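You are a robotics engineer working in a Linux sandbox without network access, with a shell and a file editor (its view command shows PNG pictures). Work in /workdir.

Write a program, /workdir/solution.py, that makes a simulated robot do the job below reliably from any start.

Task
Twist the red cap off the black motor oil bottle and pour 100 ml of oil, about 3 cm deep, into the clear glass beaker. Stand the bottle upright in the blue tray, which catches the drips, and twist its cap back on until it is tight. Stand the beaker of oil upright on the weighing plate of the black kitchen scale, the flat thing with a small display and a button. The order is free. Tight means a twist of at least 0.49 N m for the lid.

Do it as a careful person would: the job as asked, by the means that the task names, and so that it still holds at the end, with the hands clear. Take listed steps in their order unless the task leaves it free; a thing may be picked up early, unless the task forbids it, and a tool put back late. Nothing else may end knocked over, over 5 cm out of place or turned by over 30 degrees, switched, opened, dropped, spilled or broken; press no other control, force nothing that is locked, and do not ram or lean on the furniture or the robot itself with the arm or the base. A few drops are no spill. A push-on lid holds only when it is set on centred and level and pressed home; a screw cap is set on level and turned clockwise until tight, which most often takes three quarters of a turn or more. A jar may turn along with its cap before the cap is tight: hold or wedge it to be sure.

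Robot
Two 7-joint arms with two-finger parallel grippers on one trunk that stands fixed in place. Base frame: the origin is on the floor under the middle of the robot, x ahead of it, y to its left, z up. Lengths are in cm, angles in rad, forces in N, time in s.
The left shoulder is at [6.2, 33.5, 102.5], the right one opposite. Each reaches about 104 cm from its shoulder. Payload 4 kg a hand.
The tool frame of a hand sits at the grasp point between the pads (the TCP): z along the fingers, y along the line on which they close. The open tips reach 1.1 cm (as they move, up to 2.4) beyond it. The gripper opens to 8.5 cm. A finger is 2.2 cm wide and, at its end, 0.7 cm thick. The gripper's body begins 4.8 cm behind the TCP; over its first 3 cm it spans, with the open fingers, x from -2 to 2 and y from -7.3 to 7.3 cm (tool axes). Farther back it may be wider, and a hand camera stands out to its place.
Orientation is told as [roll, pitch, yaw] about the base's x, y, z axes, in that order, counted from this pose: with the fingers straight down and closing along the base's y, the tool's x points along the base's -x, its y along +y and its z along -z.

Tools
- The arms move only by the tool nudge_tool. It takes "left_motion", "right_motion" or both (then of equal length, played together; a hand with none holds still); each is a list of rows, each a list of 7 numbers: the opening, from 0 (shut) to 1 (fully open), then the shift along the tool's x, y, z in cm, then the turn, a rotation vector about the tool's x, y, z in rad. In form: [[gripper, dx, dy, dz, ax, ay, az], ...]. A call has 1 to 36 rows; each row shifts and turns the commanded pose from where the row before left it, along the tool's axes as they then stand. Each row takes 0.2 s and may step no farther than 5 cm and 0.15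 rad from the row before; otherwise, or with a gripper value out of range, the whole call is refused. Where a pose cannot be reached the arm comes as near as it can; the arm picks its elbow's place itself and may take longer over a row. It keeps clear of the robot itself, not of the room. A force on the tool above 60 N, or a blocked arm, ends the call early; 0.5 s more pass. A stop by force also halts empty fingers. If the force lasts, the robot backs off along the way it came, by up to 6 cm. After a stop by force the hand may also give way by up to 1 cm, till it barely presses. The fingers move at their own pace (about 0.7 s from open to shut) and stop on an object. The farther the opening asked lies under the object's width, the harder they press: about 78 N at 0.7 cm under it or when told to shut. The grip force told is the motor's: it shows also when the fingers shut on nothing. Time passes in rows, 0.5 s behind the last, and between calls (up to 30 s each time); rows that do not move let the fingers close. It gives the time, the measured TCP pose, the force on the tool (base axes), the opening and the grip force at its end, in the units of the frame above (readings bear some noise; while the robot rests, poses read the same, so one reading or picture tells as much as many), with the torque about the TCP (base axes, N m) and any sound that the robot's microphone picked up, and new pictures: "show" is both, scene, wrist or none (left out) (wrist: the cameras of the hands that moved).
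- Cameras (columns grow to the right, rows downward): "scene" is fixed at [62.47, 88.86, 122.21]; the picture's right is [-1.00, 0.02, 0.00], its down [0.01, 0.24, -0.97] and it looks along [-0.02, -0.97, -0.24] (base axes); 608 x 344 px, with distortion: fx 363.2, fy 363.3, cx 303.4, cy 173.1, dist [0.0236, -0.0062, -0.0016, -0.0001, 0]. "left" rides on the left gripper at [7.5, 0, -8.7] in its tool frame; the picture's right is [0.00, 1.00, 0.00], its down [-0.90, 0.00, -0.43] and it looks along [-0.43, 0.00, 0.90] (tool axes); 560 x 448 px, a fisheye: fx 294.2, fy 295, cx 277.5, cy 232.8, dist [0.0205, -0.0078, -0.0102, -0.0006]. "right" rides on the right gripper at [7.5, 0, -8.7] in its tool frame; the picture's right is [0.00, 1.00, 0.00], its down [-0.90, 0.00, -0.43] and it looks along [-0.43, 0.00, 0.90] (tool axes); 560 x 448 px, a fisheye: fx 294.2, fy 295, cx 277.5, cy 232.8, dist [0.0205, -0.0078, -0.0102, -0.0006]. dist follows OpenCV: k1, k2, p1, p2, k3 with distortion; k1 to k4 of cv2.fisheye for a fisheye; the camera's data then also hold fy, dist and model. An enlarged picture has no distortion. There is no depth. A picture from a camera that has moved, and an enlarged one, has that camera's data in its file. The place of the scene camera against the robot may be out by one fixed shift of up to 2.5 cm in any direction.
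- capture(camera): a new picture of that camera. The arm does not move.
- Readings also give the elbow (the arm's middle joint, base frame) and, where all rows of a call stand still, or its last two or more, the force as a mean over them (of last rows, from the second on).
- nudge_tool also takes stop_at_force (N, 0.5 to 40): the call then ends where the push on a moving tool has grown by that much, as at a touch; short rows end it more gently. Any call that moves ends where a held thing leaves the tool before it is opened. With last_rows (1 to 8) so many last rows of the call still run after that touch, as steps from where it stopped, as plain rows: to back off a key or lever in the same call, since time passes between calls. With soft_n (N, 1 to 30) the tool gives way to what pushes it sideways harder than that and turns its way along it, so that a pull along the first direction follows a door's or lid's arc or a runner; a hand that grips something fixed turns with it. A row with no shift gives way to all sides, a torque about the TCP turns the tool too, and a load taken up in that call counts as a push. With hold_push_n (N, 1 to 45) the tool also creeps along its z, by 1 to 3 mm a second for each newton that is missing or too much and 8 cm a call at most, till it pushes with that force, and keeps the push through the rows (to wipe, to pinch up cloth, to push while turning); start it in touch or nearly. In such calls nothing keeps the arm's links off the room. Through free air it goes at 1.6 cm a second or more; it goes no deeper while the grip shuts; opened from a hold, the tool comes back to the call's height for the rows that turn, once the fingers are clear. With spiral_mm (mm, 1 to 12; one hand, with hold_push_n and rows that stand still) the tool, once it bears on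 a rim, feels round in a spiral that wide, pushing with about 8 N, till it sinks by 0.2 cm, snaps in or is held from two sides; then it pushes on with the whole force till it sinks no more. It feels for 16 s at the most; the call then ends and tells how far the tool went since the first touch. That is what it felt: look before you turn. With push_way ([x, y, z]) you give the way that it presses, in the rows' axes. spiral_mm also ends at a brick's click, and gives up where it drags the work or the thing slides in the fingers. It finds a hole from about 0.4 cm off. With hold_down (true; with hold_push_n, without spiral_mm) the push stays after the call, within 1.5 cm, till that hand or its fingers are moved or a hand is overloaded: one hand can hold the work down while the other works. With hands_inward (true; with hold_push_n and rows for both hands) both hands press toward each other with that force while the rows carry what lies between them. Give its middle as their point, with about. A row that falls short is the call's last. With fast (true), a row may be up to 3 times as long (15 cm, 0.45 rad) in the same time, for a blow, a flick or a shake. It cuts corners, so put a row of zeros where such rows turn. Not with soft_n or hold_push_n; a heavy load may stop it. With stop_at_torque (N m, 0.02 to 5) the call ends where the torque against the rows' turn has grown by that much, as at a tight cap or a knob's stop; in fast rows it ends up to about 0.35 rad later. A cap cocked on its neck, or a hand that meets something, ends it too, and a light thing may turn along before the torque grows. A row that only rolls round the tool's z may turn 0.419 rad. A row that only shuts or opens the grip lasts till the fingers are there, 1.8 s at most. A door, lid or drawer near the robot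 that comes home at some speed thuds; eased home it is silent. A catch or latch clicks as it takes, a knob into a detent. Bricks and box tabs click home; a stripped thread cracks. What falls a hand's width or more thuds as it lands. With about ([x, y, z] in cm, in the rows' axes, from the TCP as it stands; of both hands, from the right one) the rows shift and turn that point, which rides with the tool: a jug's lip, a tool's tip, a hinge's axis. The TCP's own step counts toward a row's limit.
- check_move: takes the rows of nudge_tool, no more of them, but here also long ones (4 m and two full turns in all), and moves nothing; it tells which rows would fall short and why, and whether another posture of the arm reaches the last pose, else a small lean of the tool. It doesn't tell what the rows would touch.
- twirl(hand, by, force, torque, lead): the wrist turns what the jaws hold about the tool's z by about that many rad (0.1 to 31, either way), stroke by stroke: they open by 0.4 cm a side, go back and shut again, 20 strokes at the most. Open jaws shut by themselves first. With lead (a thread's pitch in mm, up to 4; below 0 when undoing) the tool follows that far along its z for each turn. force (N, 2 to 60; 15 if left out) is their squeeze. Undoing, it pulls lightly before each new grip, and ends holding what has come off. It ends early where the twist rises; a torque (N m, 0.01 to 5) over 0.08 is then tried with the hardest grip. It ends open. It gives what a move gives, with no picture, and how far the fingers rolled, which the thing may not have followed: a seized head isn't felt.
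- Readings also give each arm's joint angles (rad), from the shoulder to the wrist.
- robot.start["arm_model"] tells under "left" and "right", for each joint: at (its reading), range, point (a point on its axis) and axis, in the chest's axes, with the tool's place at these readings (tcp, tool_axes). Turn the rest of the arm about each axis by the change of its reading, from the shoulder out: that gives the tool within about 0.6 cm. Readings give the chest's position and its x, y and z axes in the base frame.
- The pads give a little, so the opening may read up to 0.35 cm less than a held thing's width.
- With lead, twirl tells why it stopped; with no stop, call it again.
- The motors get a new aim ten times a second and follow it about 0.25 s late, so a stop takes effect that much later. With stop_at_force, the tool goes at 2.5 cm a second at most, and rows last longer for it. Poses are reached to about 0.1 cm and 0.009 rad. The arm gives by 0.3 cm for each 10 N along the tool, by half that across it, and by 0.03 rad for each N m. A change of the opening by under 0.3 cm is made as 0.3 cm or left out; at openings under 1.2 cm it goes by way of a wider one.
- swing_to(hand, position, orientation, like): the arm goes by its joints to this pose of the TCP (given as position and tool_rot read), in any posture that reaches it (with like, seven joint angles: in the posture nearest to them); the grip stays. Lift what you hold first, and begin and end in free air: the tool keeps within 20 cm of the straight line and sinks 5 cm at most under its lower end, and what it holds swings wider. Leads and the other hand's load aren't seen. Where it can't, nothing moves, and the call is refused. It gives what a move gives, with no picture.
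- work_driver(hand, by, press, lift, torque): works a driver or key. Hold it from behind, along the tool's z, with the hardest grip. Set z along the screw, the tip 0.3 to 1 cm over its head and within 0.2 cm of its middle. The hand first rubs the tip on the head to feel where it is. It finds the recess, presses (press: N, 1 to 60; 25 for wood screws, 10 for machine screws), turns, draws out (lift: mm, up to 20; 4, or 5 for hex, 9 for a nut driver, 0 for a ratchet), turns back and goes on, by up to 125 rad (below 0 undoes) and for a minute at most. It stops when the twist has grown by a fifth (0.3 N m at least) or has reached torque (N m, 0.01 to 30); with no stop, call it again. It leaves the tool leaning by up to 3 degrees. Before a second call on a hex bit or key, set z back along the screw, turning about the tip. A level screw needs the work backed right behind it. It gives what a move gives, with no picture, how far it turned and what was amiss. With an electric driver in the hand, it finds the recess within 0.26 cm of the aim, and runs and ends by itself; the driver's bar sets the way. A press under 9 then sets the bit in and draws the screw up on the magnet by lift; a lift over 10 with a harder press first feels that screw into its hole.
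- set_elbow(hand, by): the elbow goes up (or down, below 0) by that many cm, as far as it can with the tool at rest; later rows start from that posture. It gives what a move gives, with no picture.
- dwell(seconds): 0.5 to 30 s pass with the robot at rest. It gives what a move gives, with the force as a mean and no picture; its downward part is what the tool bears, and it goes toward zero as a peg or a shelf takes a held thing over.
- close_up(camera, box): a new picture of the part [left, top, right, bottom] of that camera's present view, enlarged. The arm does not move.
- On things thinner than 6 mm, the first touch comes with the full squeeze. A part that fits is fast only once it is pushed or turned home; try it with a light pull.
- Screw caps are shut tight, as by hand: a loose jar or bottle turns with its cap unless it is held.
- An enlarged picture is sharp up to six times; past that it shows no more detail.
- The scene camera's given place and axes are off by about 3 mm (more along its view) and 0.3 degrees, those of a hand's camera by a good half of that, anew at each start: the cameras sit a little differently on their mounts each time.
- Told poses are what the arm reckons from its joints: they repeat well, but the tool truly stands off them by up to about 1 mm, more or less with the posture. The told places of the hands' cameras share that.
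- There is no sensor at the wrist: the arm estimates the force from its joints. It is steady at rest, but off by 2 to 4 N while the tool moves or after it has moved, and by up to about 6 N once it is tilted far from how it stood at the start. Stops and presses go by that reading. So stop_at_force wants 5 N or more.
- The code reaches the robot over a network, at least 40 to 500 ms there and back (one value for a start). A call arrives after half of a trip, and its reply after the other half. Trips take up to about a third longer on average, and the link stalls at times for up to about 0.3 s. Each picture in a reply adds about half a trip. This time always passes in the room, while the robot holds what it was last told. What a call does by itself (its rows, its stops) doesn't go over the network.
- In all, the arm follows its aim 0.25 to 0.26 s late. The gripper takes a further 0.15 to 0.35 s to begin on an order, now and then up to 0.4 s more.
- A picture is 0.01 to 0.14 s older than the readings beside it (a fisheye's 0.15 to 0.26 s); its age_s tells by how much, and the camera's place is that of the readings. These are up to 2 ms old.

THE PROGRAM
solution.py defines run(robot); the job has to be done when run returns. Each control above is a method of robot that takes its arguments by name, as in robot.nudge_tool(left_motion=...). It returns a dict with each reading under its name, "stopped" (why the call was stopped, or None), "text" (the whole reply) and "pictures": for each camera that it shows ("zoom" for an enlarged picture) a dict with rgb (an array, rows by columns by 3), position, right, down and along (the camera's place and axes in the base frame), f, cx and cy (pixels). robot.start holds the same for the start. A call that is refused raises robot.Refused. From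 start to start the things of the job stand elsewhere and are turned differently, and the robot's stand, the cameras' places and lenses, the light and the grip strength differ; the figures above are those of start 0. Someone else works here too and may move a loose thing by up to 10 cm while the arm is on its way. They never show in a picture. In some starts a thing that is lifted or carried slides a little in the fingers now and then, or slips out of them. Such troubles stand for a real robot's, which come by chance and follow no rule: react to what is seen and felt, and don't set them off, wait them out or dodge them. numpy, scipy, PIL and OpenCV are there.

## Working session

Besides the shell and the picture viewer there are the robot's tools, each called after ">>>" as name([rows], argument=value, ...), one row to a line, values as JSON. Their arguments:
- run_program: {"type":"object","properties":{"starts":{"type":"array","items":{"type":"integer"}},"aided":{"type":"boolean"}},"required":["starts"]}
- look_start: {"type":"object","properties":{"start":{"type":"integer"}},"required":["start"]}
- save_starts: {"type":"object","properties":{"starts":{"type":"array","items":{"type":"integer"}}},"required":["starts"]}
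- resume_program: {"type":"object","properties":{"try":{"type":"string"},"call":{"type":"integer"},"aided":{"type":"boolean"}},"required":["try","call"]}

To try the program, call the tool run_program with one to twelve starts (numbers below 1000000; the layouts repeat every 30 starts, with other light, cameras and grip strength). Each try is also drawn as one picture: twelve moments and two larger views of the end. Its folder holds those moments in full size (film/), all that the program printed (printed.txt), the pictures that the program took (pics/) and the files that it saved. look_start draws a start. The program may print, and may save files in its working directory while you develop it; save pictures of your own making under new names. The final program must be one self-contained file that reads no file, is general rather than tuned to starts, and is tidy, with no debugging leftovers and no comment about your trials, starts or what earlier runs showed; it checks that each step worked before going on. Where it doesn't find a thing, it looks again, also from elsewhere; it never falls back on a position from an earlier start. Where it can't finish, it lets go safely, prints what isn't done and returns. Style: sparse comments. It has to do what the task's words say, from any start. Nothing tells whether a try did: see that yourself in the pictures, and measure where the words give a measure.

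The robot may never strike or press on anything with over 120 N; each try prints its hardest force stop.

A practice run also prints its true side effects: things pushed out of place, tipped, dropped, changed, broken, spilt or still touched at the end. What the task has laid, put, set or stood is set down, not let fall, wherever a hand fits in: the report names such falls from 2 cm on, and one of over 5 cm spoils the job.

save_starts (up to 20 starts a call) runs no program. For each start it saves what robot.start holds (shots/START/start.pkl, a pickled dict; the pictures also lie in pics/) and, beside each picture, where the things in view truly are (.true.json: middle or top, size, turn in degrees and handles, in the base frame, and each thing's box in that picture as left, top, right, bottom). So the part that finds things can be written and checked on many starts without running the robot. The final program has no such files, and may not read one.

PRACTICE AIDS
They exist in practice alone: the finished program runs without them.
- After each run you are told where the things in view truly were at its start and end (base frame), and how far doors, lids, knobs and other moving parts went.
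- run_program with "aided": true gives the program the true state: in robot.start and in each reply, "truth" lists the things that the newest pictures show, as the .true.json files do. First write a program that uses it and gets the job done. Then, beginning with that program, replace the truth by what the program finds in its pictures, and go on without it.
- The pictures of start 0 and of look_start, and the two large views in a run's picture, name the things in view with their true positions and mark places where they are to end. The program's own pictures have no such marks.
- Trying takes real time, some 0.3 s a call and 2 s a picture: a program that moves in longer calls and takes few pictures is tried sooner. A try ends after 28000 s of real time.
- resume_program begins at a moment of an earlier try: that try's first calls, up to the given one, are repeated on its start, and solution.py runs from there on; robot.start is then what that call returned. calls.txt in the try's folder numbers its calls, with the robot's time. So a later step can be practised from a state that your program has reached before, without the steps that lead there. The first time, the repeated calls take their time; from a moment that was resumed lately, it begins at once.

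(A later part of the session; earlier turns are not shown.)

```bash
cd /workdir && wc -l src/*.py dev/harness.py solution.py && cat src/a_geo.py src/b_see.py
```

```text
   139 src/a_geo.py
   261 src/b_see.py
   177 src/c_arm.py
   661 src/d_job.py
   112 dev/harness.py
  1350 solution.py
  2700 total
"""Pours 100 ml of motor oil into the beaker, recaps the bottle, and stands both in their places.

The right hand carries and pours the bottle; the left works the cap, watches the oil and carries
the beaker. Lengths are in cm; headings, pitches, yaws and tilts are in degrees.
"""
import itertools
from dataclasses import dataclass, replace

import cv2
import numpy as np
from scipy.ndimage import map_coordinates
from scipy.optimize import minimize
from scipy.spatial.transform import Rotation

BENCH = 85.0
BARE_DEPTH = 30.0
WORK_ZONE = (36.0, 96.0, -62.0, 46.0)
MAP_ZONE = (25.0, 105.0, -70.0, 70.0)
UP = np.array([0.0, 0.0, 1.0])

# the neck's outline as the hand that holds the bottle sees it: depth, half width, height
NECK_OUTLINE = np.array([
    (-0.3, 1.57, 20.8), (-0.3, 1.58, 20.4), (-0.3, 1.59, 20.0), (-0.3, 1.68, 19.6), (-0.4, 1.81, 19.2),
    (-0.53, 2.01, 18.8), (-0.67, 2.15, 18.4), (-0.8, 2.19, 18.0), (-1.03, 2.21, 17.6), (-1.27, 2.18, 17.2)])
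LIP_HEIGHT, NECK_RADIUS = 22.3, 1.7
CAP_RADIUS, CAP_HEIGHT, CAP_MIDDLE = 1.92, 2.2, 21.55
BEAKER_RADIUS, BEAKER_BORE, BEAKER_FLOOR, BEAKER_HEIGHT = 3.55, 3.33, 0.2, 9.5
OIL_SHOWN = 3.15  # the radius within the meniscus
PLATE_OFFSET = 1.8

# half length, half width, corner radius, height
SIZES = {
    "bottle": (5.85, 2.85, 1.8, 22.6),
    "beaker": (3.8, 3.8, 3.8, BEAKER_HEIGHT),
    "cap": (CAP_RADIUS, CAP_RADIUS, CAP_RADIUS, CAP_HEIGHT),
    "tray": (10.0, 6.5, 1.0, 4.0),
    "scale": (11.0, 8.5, 1.5, 1.8),
}


class Failed(Exception):
    """A step went wrong and may be tried again."""


class Hopeless(Exception):
    """A step went wrong for good."""


def turn(vector):
    return Rotation.from_rotvec(vector).as_matrix()


def turn_of(matrix):
    return Rotation.from_matrix(matrix).as_rotvec()


def spin(degrees):
    return turn(UP * np.radians(degrees))


def way(heading):
    heading = np.radians(heading)
    return np.stack([np.cos(heading), np.sin(heading), 0 * heading], -1)


def aim(heading, pitch):
    """Tool axes, as columns, for fingers that point along `heading`, dipped by `pitch`, the camera on top."""
    z = way(heading) * np.cos(np.radians(pitch)) - UP * np.sin(np.radians(pitch))
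    y = way(heading - 90.0)
    return np.stack([np.cross(y, z), y, z], -1)


def bearing(vector):
    return np.degrees(np.arctan2(vector[..., 1], vector[..., 0]))


def angles(axes):
    """The heading and pitch of tool axes."""
    return wrap(bearing(axes[:, 1]) + 90), np.degrees(np.arctan2(-axes[2, 2], axes[2, 0]))


def wrap(degrees, period=360.0):
    return (degrees + period / 2) % period - period / 2


def length(vector):
    return np.linalg.norm(vector, axis=-1)


def smooth(share):
    return share * share * (3 - 2 * share)


def at(xy, height=0.0):
    return np.array([xy[0], xy[1], BENCH + height])


def ring(half_x, half_y, corner, height, count=40):
    """Points round a level rectangle with rounded corners."""
    angle = (np.arange(count) + 0.5) * 2 * np.pi / count
    cos, sin = np.cos(angle), np.sin(angle)
    return np.column_stack([np.sign(cos) * (half_x - corner) + corner * cos,
                            np.sign(sin) * (half_y - corner) + corner * sin, np.full(count, height)])


def cylinder(radius, low, high):
    return np.vstack([ring(radius, radius, radius, height) for height in (low, high)])


def bottle_halves(height):
    """Half the bottle's width and half its thickness at a height."""
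    narrowed = smooth(np.clip((height - 14.7) / 5.7, 0, 1))
    return 5.85 - 4.2 * narrowed, 2.85 - 1.2 * narrowed


def bottle_body():
    angle = np.linspace(0, 2 * np.pi, 40, endpoint=False)
    section = np.column_stack([np.cos(angle), np.sin(angle)])
    section = np.sign(section) * np.sqrt(np.abs(section))
    return np.vstack([np.column_stack([section * bottle_halves(height), np.full(len(angle), height)])
                      for height in (0.4, 14.7, 15.5, 16.3, 18.0)])


@dataclass
class Thing:
    """Something that stands on the bench; `place` is the middle of its foot."""
    kind: str
    place: np.ndarray
    yaw: float = 0.0

    def distance(self, points):
        half_x, half_y, corner, height = SIZES[self.kind]
        local = (points - self.place) @ spin(self.yaw)
        beyond = np.abs(local[..., :2]) - (half_x - corner, half_y - corner)
        side = length(np.maximum(beyond, 0)) + np.minimum(beyond.max(-1), 0) - corner
        above = local[..., 2] - height
        return np.hypot(np.maximum(side, 0), np.maximum(above, 0)) + np.minimum(np.maximum(side, above), 0)


class View:
    """A hand camera's picture, white-balanced, with the colour measures that the finders use."""

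    def __init__(self, picture):
        self.picture = picture
        self.eye = np.array(picture["position"], float)
        self.axes = np.array([picture["right"], picture["down"], picture["along"]], float)
        rgb = cv2.GaussianBlur(np.asarray(picture["rgb"], np.float32), (0, 0), 0.7)
        pixels = rgb[::3, ::3].reshape(-1, 3)
        low, high = np.percentile(pixels.min(1), (84, 96))
        white = np.median(pixels[(pixels.min(1) >= low) & (pixels.min(1) <= high)], axis=0)
        red, green, blue = cv2.split(rgb / np.maximum(white, 1).astype(np.float32))
        value = np.maximum(red, np.maximum(green, blue))
        self.shade = -np.log(value + 0.06)
        self.dark = np.clip((0.62 - value) / 0.3, 0, 1)
        self.red = np.clip(((red - np.maximum(green, blue)) / (red + 0.3) - 0.1) / 0.28, 0, 1)
        self.blue = np.clip(np.minimum(blue - red, 2 * (blue - green)) / (blue + 0.1) / 0.35, 0, 1)
        self.yellow = np.clip(np.minimum(red - blue, 2 * (green - blue)) / (red + 0.1) / 0.4, 0, 1)
        self.colour = (value - np.minimum(red, np.minimum(green, blue))) / (value + 0.1)

    def project(self, points):
        x, y, z = np.moveaxis((points - self.eye) @ self.axes.T, -1, 0)
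        radius = np.hypot(x, y) + 1e-9
        angle = np.arctan2(radius, z)
        gain = angle * np.polyval([*self.picture["dist"][3::-1], 1.0], np.minimum(angle, 1.25) ** 2) / radius
        return (self.picture["cx"] + self.picture["f"] * x * gain,
                self.picture["cy"] + self.picture["fy"] * y * gain)

    def sample(self, image, points, past_fingers=False):
        """The image at these points; NaN outside the picture and where the hand may be in the way."""
        u, v = self.project(points)
        maps = [np.atleast_2d(c).astype(np.float32) for c in (u, v)]
        values = cv2.remap(image, *maps, cv2.INTER_LINEAR, borderValue=np.nan).reshape(u.shape)
        u, v = u - self.picture["cx"], v - self.picture["cy"]
        seen = np.hypot(u, v) < 1.04 * self.picture["f"]
        if not past_fingers:
            seen &= (v < 34) | ((np.abs(u) < 85) & (v < 130))
        return np.where(seen, values, np.nan)

    def edge(self, image, points, outward, gaps, past_fingers=False, limit=1.0):
        """By how much the image is higher just inside these outline points than just outside."""
        shifts = np.array(gaps)[:, None, None] * outward
        inner, outer = (self.sample(image, points + sign * shifts, past_fingers) for sign in (-1, 1))
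        return float(np.nan_to_num(np.clip(inner - outer, -0.2 * limit, limit)).mean())

    def outline(self, image, solid, gaps, past_fingers=False):
        """How well the image shows the silhouette of a convex solid, from 0 to 1."""
        sight = solid.mean(0) - self.eye
        across = np.cross(self.axes[1], sight)
        plane = np.array([across, np.cross(sight, across)])
        plane /= length(plane)[:, None]
        rays = solid - self.eye
        flat = rays @ plane.T * (sight @ sight / (rays @ sight))[:, None]
        hull = flat[cv2.convexHull(flat.astype(np.float32), returnPoints=False)[:, 0]]
        sides = np.roll(hull, -1, axis=0) - hull
        ends = np.cumsum(length(sides))
        marks = (np.arange(120) + 0.5) * ends[-1] / 120
        side = np.searchsorted(ends, marks)
        along = sides[side] / length(sides[side])[:, None]
        points = hull[side] + sides[side] - along * (ends[side] - marks)[:, None]
        outward = along[:, ::-1] * (1, -1)
        return self.edge(image, self.eye + sight + points @ plane, outward @ plane, gaps, past_fingers)


def climb(score, start, steps):
    """The parameters near `start` with the best score, and that score."""
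    start, steps = np.array(start, float), np.array(steps, float)
    simplex = np.vstack([np.zeros(len(start)), np.eye(len(start))])
    result = minimize(lambda x: -score(start + x * steps), simplex[0], method="Nelder-Mead",
                      options={"initial_simplex": simplex, "xatol": 0.02, "fatol": 1e-3, "maxfev": 220})
    return start + result.x * steps, -result.fun


def level_grid(zone, height, cell):
    xs, ys = np.arange(zone[0], zone[1], cell), np.arange(zone[2], zone[3], cell)
    return np.stack(np.meshgrid(xs, ys, [BENCH + height], indexing="ij"), -1)[:, :, 0]


def zone_round(place, radius):
    return place[0] - radius, place[0] + radius, place[1] - radius, place[1] + radius


def best_patch(image, grid, kind, yaws, border):
    """The place and yaw at which a thing's footprint covers high values and its border low ones."""
    cell = grid[1, 0, 0] - grid[0, 0, 0]
    reach = int((np.hypot(*SIZES[kind][:2]) + border) / cell) * cell
    patch = level_grid((-reach, reach + cell / 2) * 2, -30.0, cell)
    best = (-np.inf, None, None)
    for yaw in yaws:
        distance = Thing(kind, at((0, 0)), yaw).distance(patch)
        inside, around = distance < 0, (distance > border / 3) & (distance < border)
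        kernel = (inside / inside.sum() - around / around.sum()).astype(np.float32)
        match = cv2.filter2D(np.nan_to_num(image), -1, kernel, borderType=cv2.BORDER_CONSTANT)
        if match.max() > best[0]:
            best = (match.max(), grid.reshape(-1, 3)[match.argmax()], yaw)
    return best[1][0], best[1][1], best[2]


def fit_thing(kind, score, start, least, known=None):
    """The pose near `start` that scores best; a known pose is kept unless that one is clearly better."""
    coarse, fine = (0.4, 0.9), (0.12, 0.3)
    start, quality = climb(lambda x: score(at(x), spin(x[2]).T, coarse), start, (0.7, 0.7, 6.0))
    if known and score(known.place, spin(known.yaw).T, coarse) > max(0.6 * quality, least):
        return known
    start, quality = climb(lambda x: score(at(x), spin(x[2]).T, fine), start, (0.2, 0.2, 2.0))
    return Thing(kind, at(start), start[2]) if quality >= least else None


def find_edge(views):
    """The x of the bench's near edge."""
    grid = level_grid((25.0, 60.0, -30.0, 30.0), 0.0, 0.25)
    dark = np.fmin.reduce([view.sample(view.dark, grid) for view in views])
    profile = np.median(np.nan_to_num(dark, nan=1.0), axis=1)
    return grid[np.argmax(np.cumsum(profile - 0.2)), 0, 0]


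def find_clutter(views, things, edge):
    """A map of the distance to whatever else lies on the bench, in cells of 1 cm."""
    grid = level_grid(MAP_ZONE, 1.0, 1.0)
    cover = np.fmin.reduce([view.sample(np.maximum(view.dark, view.colour / 0.4), grid) for view in views])
    taken = (np.nan_to_num(cover) > 0.8) & (grid[..., 0] > edge + 1.5)
    for thing in things:
        taken &= thing.distance(grid) > (7.0 if thing.kind == "bottle" else 2.5)
    taken = cv2.morphologyEx(taken.astype(np.uint8), cv2.MORPH_OPEN, np.ones((2, 2), np.uint8))
    return cv2.distanceTransform(1 - taken, cv2.DIST_L2, 5)


def fit_cap(views, middle, rise=False):
    """The middle of the cap near `middle` and the fit's quality; with `rise` its height is fitted too."""
    solid = cylinder(CAP_RADIUS - 0.05, -CAP_HEIGHT / 2, CAP_HEIGHT / 2)
    free = np.eye(3)[:3 if rise else 2]
    for gaps, step in (((0.3, 0.7), 0.5), ((0.06, 0.15), 0.1)):
        shift, quality = climb(
            lambda x: np.mean([view.outline(view.red, middle + x @ free + solid, gaps, True) for view in views]),
            np.zeros(len(free)), np.full(len(free), step))
        middle = middle + shift @ free
    return middle, quality


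def find_cap(views, zone, height=CAP_HEIGHT / 2):
    """The red cap, given the height of its middle over the bench."""
    grid = level_grid(zone, height + 0.5, 0.4)
    reds = [np.nan_to_num(view.sample(view.red, grid)) for view in views]
    fits = [fit_cap(views, at(best_patch(red, grid, "cap", [0.0], 2.0), height))
            for red in [np.min(reds, axis=0), *reds][:2 * len(views) - 1]]
    middle, quality = max(fits, key=lambda fit: fit[1])
    return Thing("cap", at(middle)) if quality >= 0.35 / len(views) else None


def body_score(views):
    body = bottle_body()
    return lambda place, axes, gaps: np.mean([view.outline(view.dark, place + body @ axes, gaps) for view in views])


def find_bottle(views, zone):
    """The bottle with its cap on."""
    cap = find_cap(views, zone, CAP_MIDDLE)
    if cap is None:
        return None
    score = body_score(views)
    yaw = max(range(0, 180, 5), key=lambda yaw: score(cap.place, spin(yaw).T, (0.3, 0.7)))
    body = fit_thing("bottle", score, (*cap.place[:2], yaw), 0.2 / len(views))
    return body and replace(body, place=cap.place)


def find_tray(views, zone, known=None):
    grid = level_grid(zone, 2.5, 0.5)
    blue = np.fmax.reduce([view.sample(view.blue, grid, True) for view in views])
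    solid = np.vstack([ring(*SIZES["tray"]), ring(9.4, 5.9, 1.0, 0.0)])
    return fit_thing("tray", lambda place, axes, gaps: np.mean(
        [view.outline(view.blue, place + solid @ axes, gaps, True) for view in views]),
        best_patch(blue, grid, "tray", range(0, 180, 6), 3.0), 0.35 / len(views), known)


def find_scale(views, zone, known=None):
    """The scale, its yaw pointing from the display to the plate."""
    blacks = [view.dark * np.clip(2 - view.colour / 0.15, 0, 1) for view in views]
    grid = level_grid(zone, 1.5, 0.5)
    black = np.fmin.reduce([view.sample(image, grid) for view, image in zip(views, blacks)])
    solid = np.vstack([ring(*SIZES["scale"]), ring(*SIZES["scale"][:3], 0.3)])
    scale = fit_thing("scale", lambda place, axes, gaps: np.mean(
        [view.outline(image, place + solid @ axes, gaps) for view, image in zip(views, blacks)]),
        best_patch(black, grid, "scale", range(0, 180, 6), 2.0), 0.3 / len(views), known)
    if scale is None or scale is known:
        return scale
    display = level_grid((-9.6, -7.6, -2.0, 2.0), 1.8, 0.5) - at((0, 0))

    def darkness(yaw):
        points = scale.place + display @ spin(yaw).T
        return np.nan_to_num(np.fmin.reduce([view.sample(view.dark, points) for view in views]), nan=0.6).mean()

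    return replace(scale, yaw=wrap(min((scale.yaw, scale.yaw + 180), key=darkness)))


def rim_match(view, grid):
    """How plainly the beaker's rim, a thin dark line all round, shows about each point of the grid."""
    cell = grid[1, 0, 0] - grid[0, 0, 0]
    pad = int(5 / cell)
    shade = np.pad(view.sample(view.shade, grid), pad, constant_values=np.nan)
    sight = grid.mean((0, 1)) - view.eye

    def shifted(offset):
        row, column = pad + np.round(offset[:2] / cell).astype(int)
        return shade[row:row + grid.shape[0], column:column + grid.shape[1]]

    lines = []
    for heading in np.arange(0.0, 360, 7.5):
        across = np.cross(sight, way(heading + 90))
        apart = min(0.42 * length(across) / abs(across @ way(heading)), 1.3)
        inner, middle, outer = (shifted(way(heading) * (BEAKER_RADIUS - 0.1 + step)) for step in (-apart, 0, apart))
        lines.append(np.nan_to_num(np.clip((middle - np.maximum(inner, outer)) / 0.1, -0.2, 1)))
    return cv2.GaussianBlur(np.mean(lines, axis=0), (0, 0), 0.1 / cell)


def find_beaker(views, zone, foot=0.0):
    """The beaker, given the height on which it stands; a faint rim counts only in the zone's middle."""
    expected = np.reshape(zone, (2, 2)).mean(1)
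    for cell in (0.2, 0.05):
        grid = level_grid(zone, foot + BEAKER_HEIGHT, cell)
        match = sum(rim_match(view, grid) for view in views) + 0.16 * (length(grid[..., :2] - expected) < 1)
        spot = grid.reshape(-1, 3)[match.argmax()]
        zone = zone_round(spot, 5.5)
    return Thing("beaker", at(spot, foot)) if match.max() >= 0.37 * np.sqrt(len(views)) else None


def find_neck(view, foot, axes):
    """The foot of the bottle in the hand whose camera this is; the bottle's x points away from the hand."""
    heights = np.linspace(NECK_OUTLINE[-1, 2], NECK_OUTLINE[0, 2], 25)
    side = np.column_stack([np.interp(-heights, -NECK_OUTLINE[:, 2], column) for column in NECK_OUTLINE.T])
    top = ring(1.57, 1.57, 1.57, 20.88, 72)
    top = top[top[:, 0] > 0.6]
    points = np.vstack([side, side * (1, -1, 1), top]) @ axes.T
    outward = np.repeat([axes[:, 1], -axes[:, 1], axes[:, 2]], [len(side), len(side), len(top)], axis=0)

    def score(shift, gaps, contrast):
        return view.edge(view.shade, foot + axes @ shift + points, outward, gaps, limit=contrast)

    for reach, least in (((0.4, 0.1, 0.3), 0.7), ((1.6, 0.2, 1.6), 0.5), ((3.2, 0.6, 5.0), 0.6)):
        slides = itertools.product(*(np.arange(-far, far + 0.01, step) for far, step in zip(reach, (0.25, 0.1, 0.15))))
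        shift = max(slides, key=lambda slide: score(slide, (0.08,), 0.4))
        if score(shift, (0.08,), 0.4) / 0.4 >= least:
            return foot + axes @ climb(lambda x: score(x, (0.02, 0.04), 1.0), shift, (0.15, 0.04, 0.06))[0]
    return None


def find_oil(view, foot, depth):
    """The foot of the beaker near `foot`, by the oil in it as seen from above."""
    body = cylinder(OIL_SHOWN, BEAKER_FLOOR, BEAKER_FLOOR + depth)
    for gaps, step in (((0.5, 1.2), 0.8), ((0.1, 0.25), 0.2)):
        foot, quality = climb(lambda x: view.outline(view.yellow, x + body, gaps, True), foot, np.full(3, step))
    return foot if quality >= 0.25 else None


def oil_volume(view, beaker):
    """The oil in the beaker, in ml, by the height of its surface's far edge."""
    outward = way(bearing(beaker.place - view.eye) + np.linspace(-65, 65, 27))
    wall = beaker.place + OIL_SHOWN * outward + BEAKER_FLOOR * UP
    depths = np.arange(0, 7.5, 0.02)
    scores = [view.edge(view.yellow, wall + depth * UP, outward, (0.1, 0.2, 0.3)) for depth in depths]
    return np.pi * BEAKER_BORE ** 2 * depths[np.argmax(scores)] if max(scores) >= 0.12 else 0.0
```

```bash
cd /workdir && cat src/c_arm.py dev/harness.py
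```

```text
FULL_OPENING = 8.5
TRAVEL_HEIGHT = 29.0
STAND_OFF = 8.0
SHOULDERS = {"left": np.array([6.2, 33.5, 102.5]), "right": np.array([6.2, -33.5, 102.5])}
UPPER_ARM, FOREARM, WRIST_TO_TCP = 42.1, 31.4, 31.0
WRIST_BENT_DOWN = [0.3, 0.0, -0.2, 1.4, 0.0, 1.3, -0.3]
WRIST_BENT_UP = [0.0, 0.7, 0.0, 2.0, 0.0, -1.0, 0.0]
TOOL_AT_ZERO = np.diag([-1.0, 1.0, -1.0])

# the width of each hold, and the opening that is asked for it; "bottle" is held by its cap
HOLDS = {"cap": (2 * CAP_RADIUS, 0.0), "bottle": (2 * CAP_RADIUS, 0.0), "body": (5.7, 0.0), "beaker": (7.05, 6.6)}

# balls that enclose the open hand: x, y, z in the tool frame, and radius
HAND = np.array([
    (0, 4.9, 0.5, 1.4), (0, -4.9, 0.5, 1.4), (0, 5.7, -2.8, 1.6), (0, -5.7, -2.8, 1.6), (0, 5.2, -6.3, 2.2),
    (0, -5.2, -6.3, 2.2), (0, 0, -8, 3.2), (0, 0, -12, 4.2), (0, 0, -18, 4.7), (0, 0, -25, 4.7),
    (0, 0, -31, 6.0), (7.5, 0, -9.8, 2.6), (-5.5, 0, -12, 3.2), (6, 0, -17, 3.2)])


def place_balls(balls, origin, axes):
    return origin[..., None, :] + np.einsum("...ij,kj->...ki", axes, balls[:, :3])


def backed_off(pose):
    return pose[0] - STAND_OFF * pose[1][..., 2], pose[1]


def overhead(pose):
    return np.maximum(pose[0], (-np.inf, -np.inf, BENCH + TRAVEL_HEIGHT)), pose[1]


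class Arm:
    def __init__(self, robot, readings, side):
        self.robot, self.readings, self.side = robot, readings, side
        self.opening = FULL_OPENING
        self.load = None
        self.sight_error = np.zeros(3)

    @property
    def position(self):
        return np.array(self.readings[self.side + "_position"], float)

    @property
    def axes(self):
        return Rotation.from_euler("xyz", self.readings[self.side + "_tool_rot"]).as_matrix() @ TOOL_AT_ZERO

    @property
    def heading(self):
        return angles(self.axes)[0]

    @property
    def pitch(self):
        return angles(self.axes)[1]

    @property
    def width(self):
        return self.readings[self.side + "_width"]

    @property
    def downward(self):
        return (-self.axes[2]).tolist()

    def radial(self, place):
        return bearing(place - SHOULDERS[self.side])

    def ease(self, tcp, axes):
        """How far, in about cm, these poses lie within the arm's reach and its wrist's range."""
        wrist = tcp - WRIST_TO_TCP * axes[..., 2]
        span = wrist - SHOULDERS[self.side]
        distance = length(span)[..., None]
        along = span / distance
        upward = UP - along * along[..., 2:]
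        upward /= length(upward)[..., None]
        to_elbow = (UPPER_ARM ** 2 - FOREARM ** 2 + distance ** 2) / (2 * distance)
        forearm = span - to_elbow * along - np.sqrt(np.maximum(UPPER_ARM ** 2 - to_elbow ** 2, 0)) * upward
        bend = np.arccos(np.clip((forearm * axes[..., 2]).sum(-1) / FOREARM, -1, 1))
        return np.minimum.reduce([distance[..., 0] - 29.5, 71 - distance[..., 0], 20 * (2 - bend), wrist[..., 0] - 18])

    def balls(self):
        """Balls that enclose the arm and its hand as they stand: middles and radii."""
        elbow = np.array(self.readings[self.side + "_elbow"], float)
        ends = SHOULDERS[self.side], self.position - WRIST_TO_TCP * self.axes[:, 2]
        links = np.vstack([np.linspace(elbow, end, 7) for end in ends])
        return zip([*links, *place_balls(HAND, self.position, self.axes)], [7.0] * len(links) + list(HAND[:, 3]))

    def reaches(self, *poses):
        """Whether the robot could take this hand through the poses from where it is."""
        poses = [(self.position, self.axes), *poses]
        rows = [[float(x) for x in (self.opening / FULL_OPENING, *axes.T @ (end[0] - position), *turn_of(axes.T @ end[1]))]
                for (position, axes), end in zip(poses, poses[1:])]
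        return "would fall short" not in self.robot.check_move(**{self.side + "_motion": rows})["text"]

    def gets_to(self, pose):
        """Whether the hand could travel to this pose by its stand-off."""
        return self.reaches(overhead((self.position, self.axes)), overhead(backed_off(pose)), backed_off(pose), pose)

    def look(self):
        return View(self.robot.capture(camera=self.side)["pictures"][self.side])

    def follow(self, poses, start=None, **options):
        """Goes through the (position, axes) poses; returns why the arm was stopped, or None."""
        position, axes = start or (self.position, self.axes)
        rows = []
        for next_position, next_axes in poses:
            shift, rotation = axes.T @ (next_position - position), turn_of(axes.T @ next_axes)
            parts = int(max(length(shift) / 4.8, length(rotation) / 0.145)) + 1
            for part in range(parts):
                step = turn(-rotation * part / parts) @ shift / parts
                rows.append([float(x) for x in (self.opening / FULL_OPENING, *step, *rotation / parts)])
            position, axes = next_position, next_axes
        for first in range(0, len(rows), 36):
            reply = self.robot.nudge_tool(**{self.side + "_motion": rows[first:first + 36]}, **options)
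            self.readings.update(reply)
            if self.load and self.width < HOLDS[self.load][0] - 0.45:
                self.load = None
                raise Failed(f"something slipped out of the {self.side} hand")
            if reply["stopped"]:
                return reply["stopped"]
        return None

    def line(self, position, heading=None, pitch=None, step=3.5):
        here = np.array([*self.position, self.heading, self.pitch])
        there = np.array([*position, here[3] if heading is None else heading, here[4] if pitch is None else pitch])
        change = there - here
        count = int(max(length(change[:3]) / step, length(change[3:]) / 6)) + 1
        return [(x[:3], aim(x[3], x[4])) for x in np.linspace(here, there, count + 1)[1:]]

    def drive(self, poses, **options):
        """Follows poses that have to be reached."""
        stopped = self.follow(poses, **options)
        position, axes = poses[-1]
        if stopped or length(self.position - position) > 1.2 or length(turn_of(self.axes.T @ axes)) > 0.08:
            raise Failed(f"the {self.side} arm did not get through: {stopped or 'out of reach'}")

    def move(self, position, heading=None, pitch=None, step=3.5):
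        self.drive(self.line(position, heading, pitch, step))

    def rise(self, height=TRAVEL_HEIGHT):
        if self.position[2] < BENCH + height - 1:
            self.move(at(self.position, height))

    def travel(self, position, heading, pitch, step=3.5):
        """Moves up, across over all that stands on the bench, and down."""
        if length(self.position - position) > 3 or abs(self.heading - heading) > 15:
            self.rise()
            self.move(at(position, max(TRAVEL_HEIGHT, position[2] - BENCH)), heading, pitch, step)
        self.move(position, heading, pitch, step)

    def swing(self, position, heading, pitch, like):
        orientation = Rotation.from_matrix(aim(heading, pitch) @ TOOL_AT_ZERO).as_euler("xyz")
        self.readings.update(self.robot.swing_to(hand=self.side, position=[float(x) for x in position],
                                                 orientation=orientation.tolist(), like=like))
        if length(self.position - position) > 1.2:
            raise Failed(f"the {self.side} arm did not get through its swing")

    def touch(self, shift, force):
        """Feels its way along `shift`; tells whether it met something."""
        return self.follow(self.line(self.position + shift, step=0.3), stop_at_force=force) is not None

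    def open(self, width=FULL_OPENING):
        self.opening, self.load = width, None
        self.follow([(self.position, self.axes)])

    def grip(self, load):
        expected, squeezed = HOLDS[load]
        self.open(squeezed)
        if abs(self.width - expected) > 0.4:
            raise Failed(f"the {self.side} hand shut on {self.width:.1f} cm instead of {expected:.1f} cm")
        self.load = load

    def withdraw(self):
        """Opens the hand and backs it off."""
        self.open(min(self.width + 2.7, FULL_OPENING) if self.load else FULL_OPENING)
        if self.position[2] < BENCH + TRAVEL_HEIGHT - 1:
            self.follow(self.line(self.position - STAND_OFF * self.axes[:, 2], step=1.5))




# ---- dev harness ----
import pickle, inspect, traceback
np.set_printoptions(precision=2, suppress=True, linewidth=200)
NAMES = {"bottle": "motor oil bottle", "beaker": "lab beaker", "tray": "bolt tray", "scale": "kitchen scale pan", "cap": "lid"}
LOG = open("log.txt", "w", buffering=1)
TRUTH = {}
def log(*a): print(*a, file=LOG)
def where():
    return ">".join([f.function for f in inspect.stack(0)[2:] if f.function not in ("call", "follow", "drive", "look", "run", "<module>", "<lambda>", "_run_code", "_run_module_code", "run_path", "_run_module_as_main", "traced", "_drv")][::-1])
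class Spy:
    last, held = {}, set()
    def holding(s):
        st = s.state; out = set()
        if st["left_gripper_force"] > 10: out |= {"lab beaker"} if st["left_width"] > 6.2 else {"lid"}
        if st["right_gripper_force"] > 10: out |= {"motor oil bottle"} | ({"lid"} if st["right_width"] < 5 else set())
        return out
    def __init__(s, r): s.r, s.start, s.Refused, s.n, s.state, s.ref = r, r.start, r.Refused, 0, {k: v for k, v in r.start.items() if k not in ("pictures", "arm_model")}, {}
    def __getattr__(s, name):
        def call(**kw):
            rep = getattr(s.r, name)(**kw); s.n += 1
            s.state.update({k: v for k, v in rep.items() if k not in ("pictures", "truth") and name != "check_move"}); st = s.state; w = where()
            s.held = s.held | s.holding()
            if name == "check_move": log(f"#{s.n} check {w}", rep["text"][:150].replace("\n", "|"))
            elif name == "capture":
                c = kw["camera"]; pic = rep["pictures"][c]; T = {t["name"]: t for t in rep.get("truth") or []}
                TRUTH.clear(); TRUTH.update(T); s.ref.update(T)
                pickle.dump({**pic, "rgb": cv2.imencode(".png", pic["rgb"])[1], "truth": list(s.ref.values()), "fresh": list(T), "where": w, "state": st}, open(f"v{s.n:03d}_{c}.pkl", "wb"))
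                TRUTH.update(s.ref)
                for n, t in T.items():
                    c0 = np.array(t.get("centre", t.get("top"))); c1 = s.last.get(n)
                    if c1 is not None and length(c0 - c1) > 1 and n in NAMES.values() and n not in s.held: log("!! MOVED", n, c1, c0)
                    s.last[n] = c0
                s.held = {n for n in s.held if n not in T} | s.holding()
                p = np.array(st[c + "_position"]); R = Rotation.from_euler("xyz", st[c + "_tool_rot"]).as_matrix() @ TOOL_AT_ZERO
                near = [f"{k} tool{R.T @ (np.array(T[n]['centre']) - p)} tilt {T[n]['tilt']} yaw {T[n]['yaw']}" for k, n in NAMES.items() if n in T and "centre" in T[n] and st[c + "_width"] < 7.3 and length(np.array(T[n]["centre"]) - p) < (3 if k == "cap" else 6)]
                log(f"#{s.n} look {c} {w}", *near)
            else:
                for h in ("left", "right"):
                    if h + "_motion" in kw or kw.get("hand") == h:
                        log(f"#{s.n} t={st['time']:.1f} {h[0].upper()} {w} n{len(kw.get(h + '_motion', []))} p{np.array(st[h + '_position'])} w{st[h + '_width']:.2f} F{np.round(st[h + '_wrist_force'], 0)} T{np.array(st[h + '_torque'])} q{np.round(st[h + '_joint angles'], 1)}", *(["STOP " + rep["stopped"]] if rep.get("stopped") else []),
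                            *[l for l in rep["text"].split("\n") if not l.startswith(("time", "left", "right", "chest", "stopped"))])
            return rep
        return call
def _err(kind, th):
    t = TRUTH.get(NAMES[kind])
    if th is None or t is None: return str(th)
    p = th.place + (PLATE_OFFSET * way(th.yaw) if kind == "scale" else 0); c = np.array(t.get("centre", t.get("top")))
    return f"{th.place[:2]} yaw {th.yaw:.0f} err {(p - c)[:2]}" + (f" {wrap(th.yaw - t['yaw'] - 90 * (kind == 'scale'), 180):.1f}" if kind in ("bottle", "tray", "scale") else "")
def _trace(kind, f):
    def traced(*a, **k):
        th = f(*a, **k); log("   find", kind, _err(kind, th)); return th
    return traced
for _k in FINDERS: FINDERS[_k] = _trace(_k, FINDERS[_k])
_oil = oil_volume
def oil_volume(*a):
    v = _oil(*a); log(f"   oil {v}"); return v
_fo = find_oil
def find_oil(v, f, d):
    r = _fo(v, f, d); log("   find_oil", r, None if r is None else r + 4.7 * UP - _true("lab beaker")); return r
def _method(name, show):
    f = getattr(Job, name)
    def traced(s, *a, **k):
        r = f(s, *a, **k); log("  ", name, show(s, r, a)); return r
    setattr(Job, name, traced)
def _true(n): return np.array(TRUTH[n]["centre"]) if n in TRUTH else np.full(3, np.nan)
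_method("cap_in_hand", lambda s, r, a: f"{r} err {r - _true('lid')}")
def _bih(s, r, a):
    R = s.right.axes @ aim(0.0, BODY_PITCH).T
    return f"hold {s.hold} slide {r[1]:.1f} err {R.T @ (r[0] + 11.15 * R[:, 2] - _true('motor oil bottle'))} tilt {s.tilt:.1f}"
_method("bottle_in_hand", _bih)
_method("stroke_ends", lambda s, r, a: np.array(r))
_method("station", lambda s, r, a: r)
_method("pour_heading", lambda s, r, a: r)
import os, json, glob
def _keep(name):
    f = getattr(Job, name)
    def traced(s, *a, **k):
        if RESUME and not s.__dict__.get("resumed"):
            if name != RESUME["step"]: return
            d = pickle.load(open(glob.glob(f"/workdir/runs/{RESUME['run']}*/state_{name}.pkl")[0], "rb"))
            for k2 in ("left", "right"): getattr(s, k2).__dict__.update(d.pop(k2))
            s.readings.update(d.pop("readings")); s.robot.n = d.pop("n"); s.robot.state.update(s.readings); s.robot.ref.update(d.pop("ref"))
            s.things = {k2: Thing(*v) for k2, v in d.pop("things").items()}; s.__dict__.update(d); s.resumed = True
        d = {k2: v for k2, v in s.__dict__.items() if k2 not in ("left", "right", "readings", "things", "robot", "resumed")}
        d.update({k2: {a2: v for a2, v in getattr(s, k2).__dict__.items() if a2 not in ("robot", "readings")} for k2 in ("left", "right")})
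        d.update(readings={k2: v for k2, v in s.readings.items() if k2 not in ("pictures", "arm_model", "truth")}, n=s.robot.n, ref=s.robot.ref, things={k2: (v.kind, v.place, v.yaw) for k2, v in s.things.items()})
        if not os.path.exists(f"state_{name}.pkl"): pickle.dump(d, open(f"state_{name}.pkl", "wb"))
        log(f"== {name} after call {s.robot.n}")
        try: return f(s, *a, **k)
        except Exception as e: log("!! FAILED", e); raise
    setattr(Job, name, traced)
RESUME = json.load(open("/workdir/dev/resume.json")) if os.path.exists("/workdir/dev/resume.json") else None
for _s in STEPS: _keep(_s)
_run = run
def run(robot):
    global RESUME
    spy = Spy(robot)
    if robot.start.get("time", 9) < 1: RESUME = None
    try: _run(spy)
    except Exception: log(traceback.format_exc()); print("CRASH", traceback.format_exc()[-90:])
    log("END")
_drive = Arm.drive
def _drv(s, poses, **o):
    try: return _drive(s, poses, **o)
    except Failed as e:
        if "reach" in str(e):
            p, R = poses[-1]; row = [float(x) for x in (s.opening / 8.5, *(s.axes.T @ (p - s.position)), *turn_of(s.axes.T @ R))]
            log("!! target", p, f"h{bearing(R[:, 1]) + 90:.0f} at", s.position, f"h{s.heading:.0f} p{s.pitch:.0f}", s.robot.r.check_move(**{s.side + "_motion": [row]})["text"].replace("\n", " | ")); s.robot.n += 1
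        raise
Arm.drive = _drv
```

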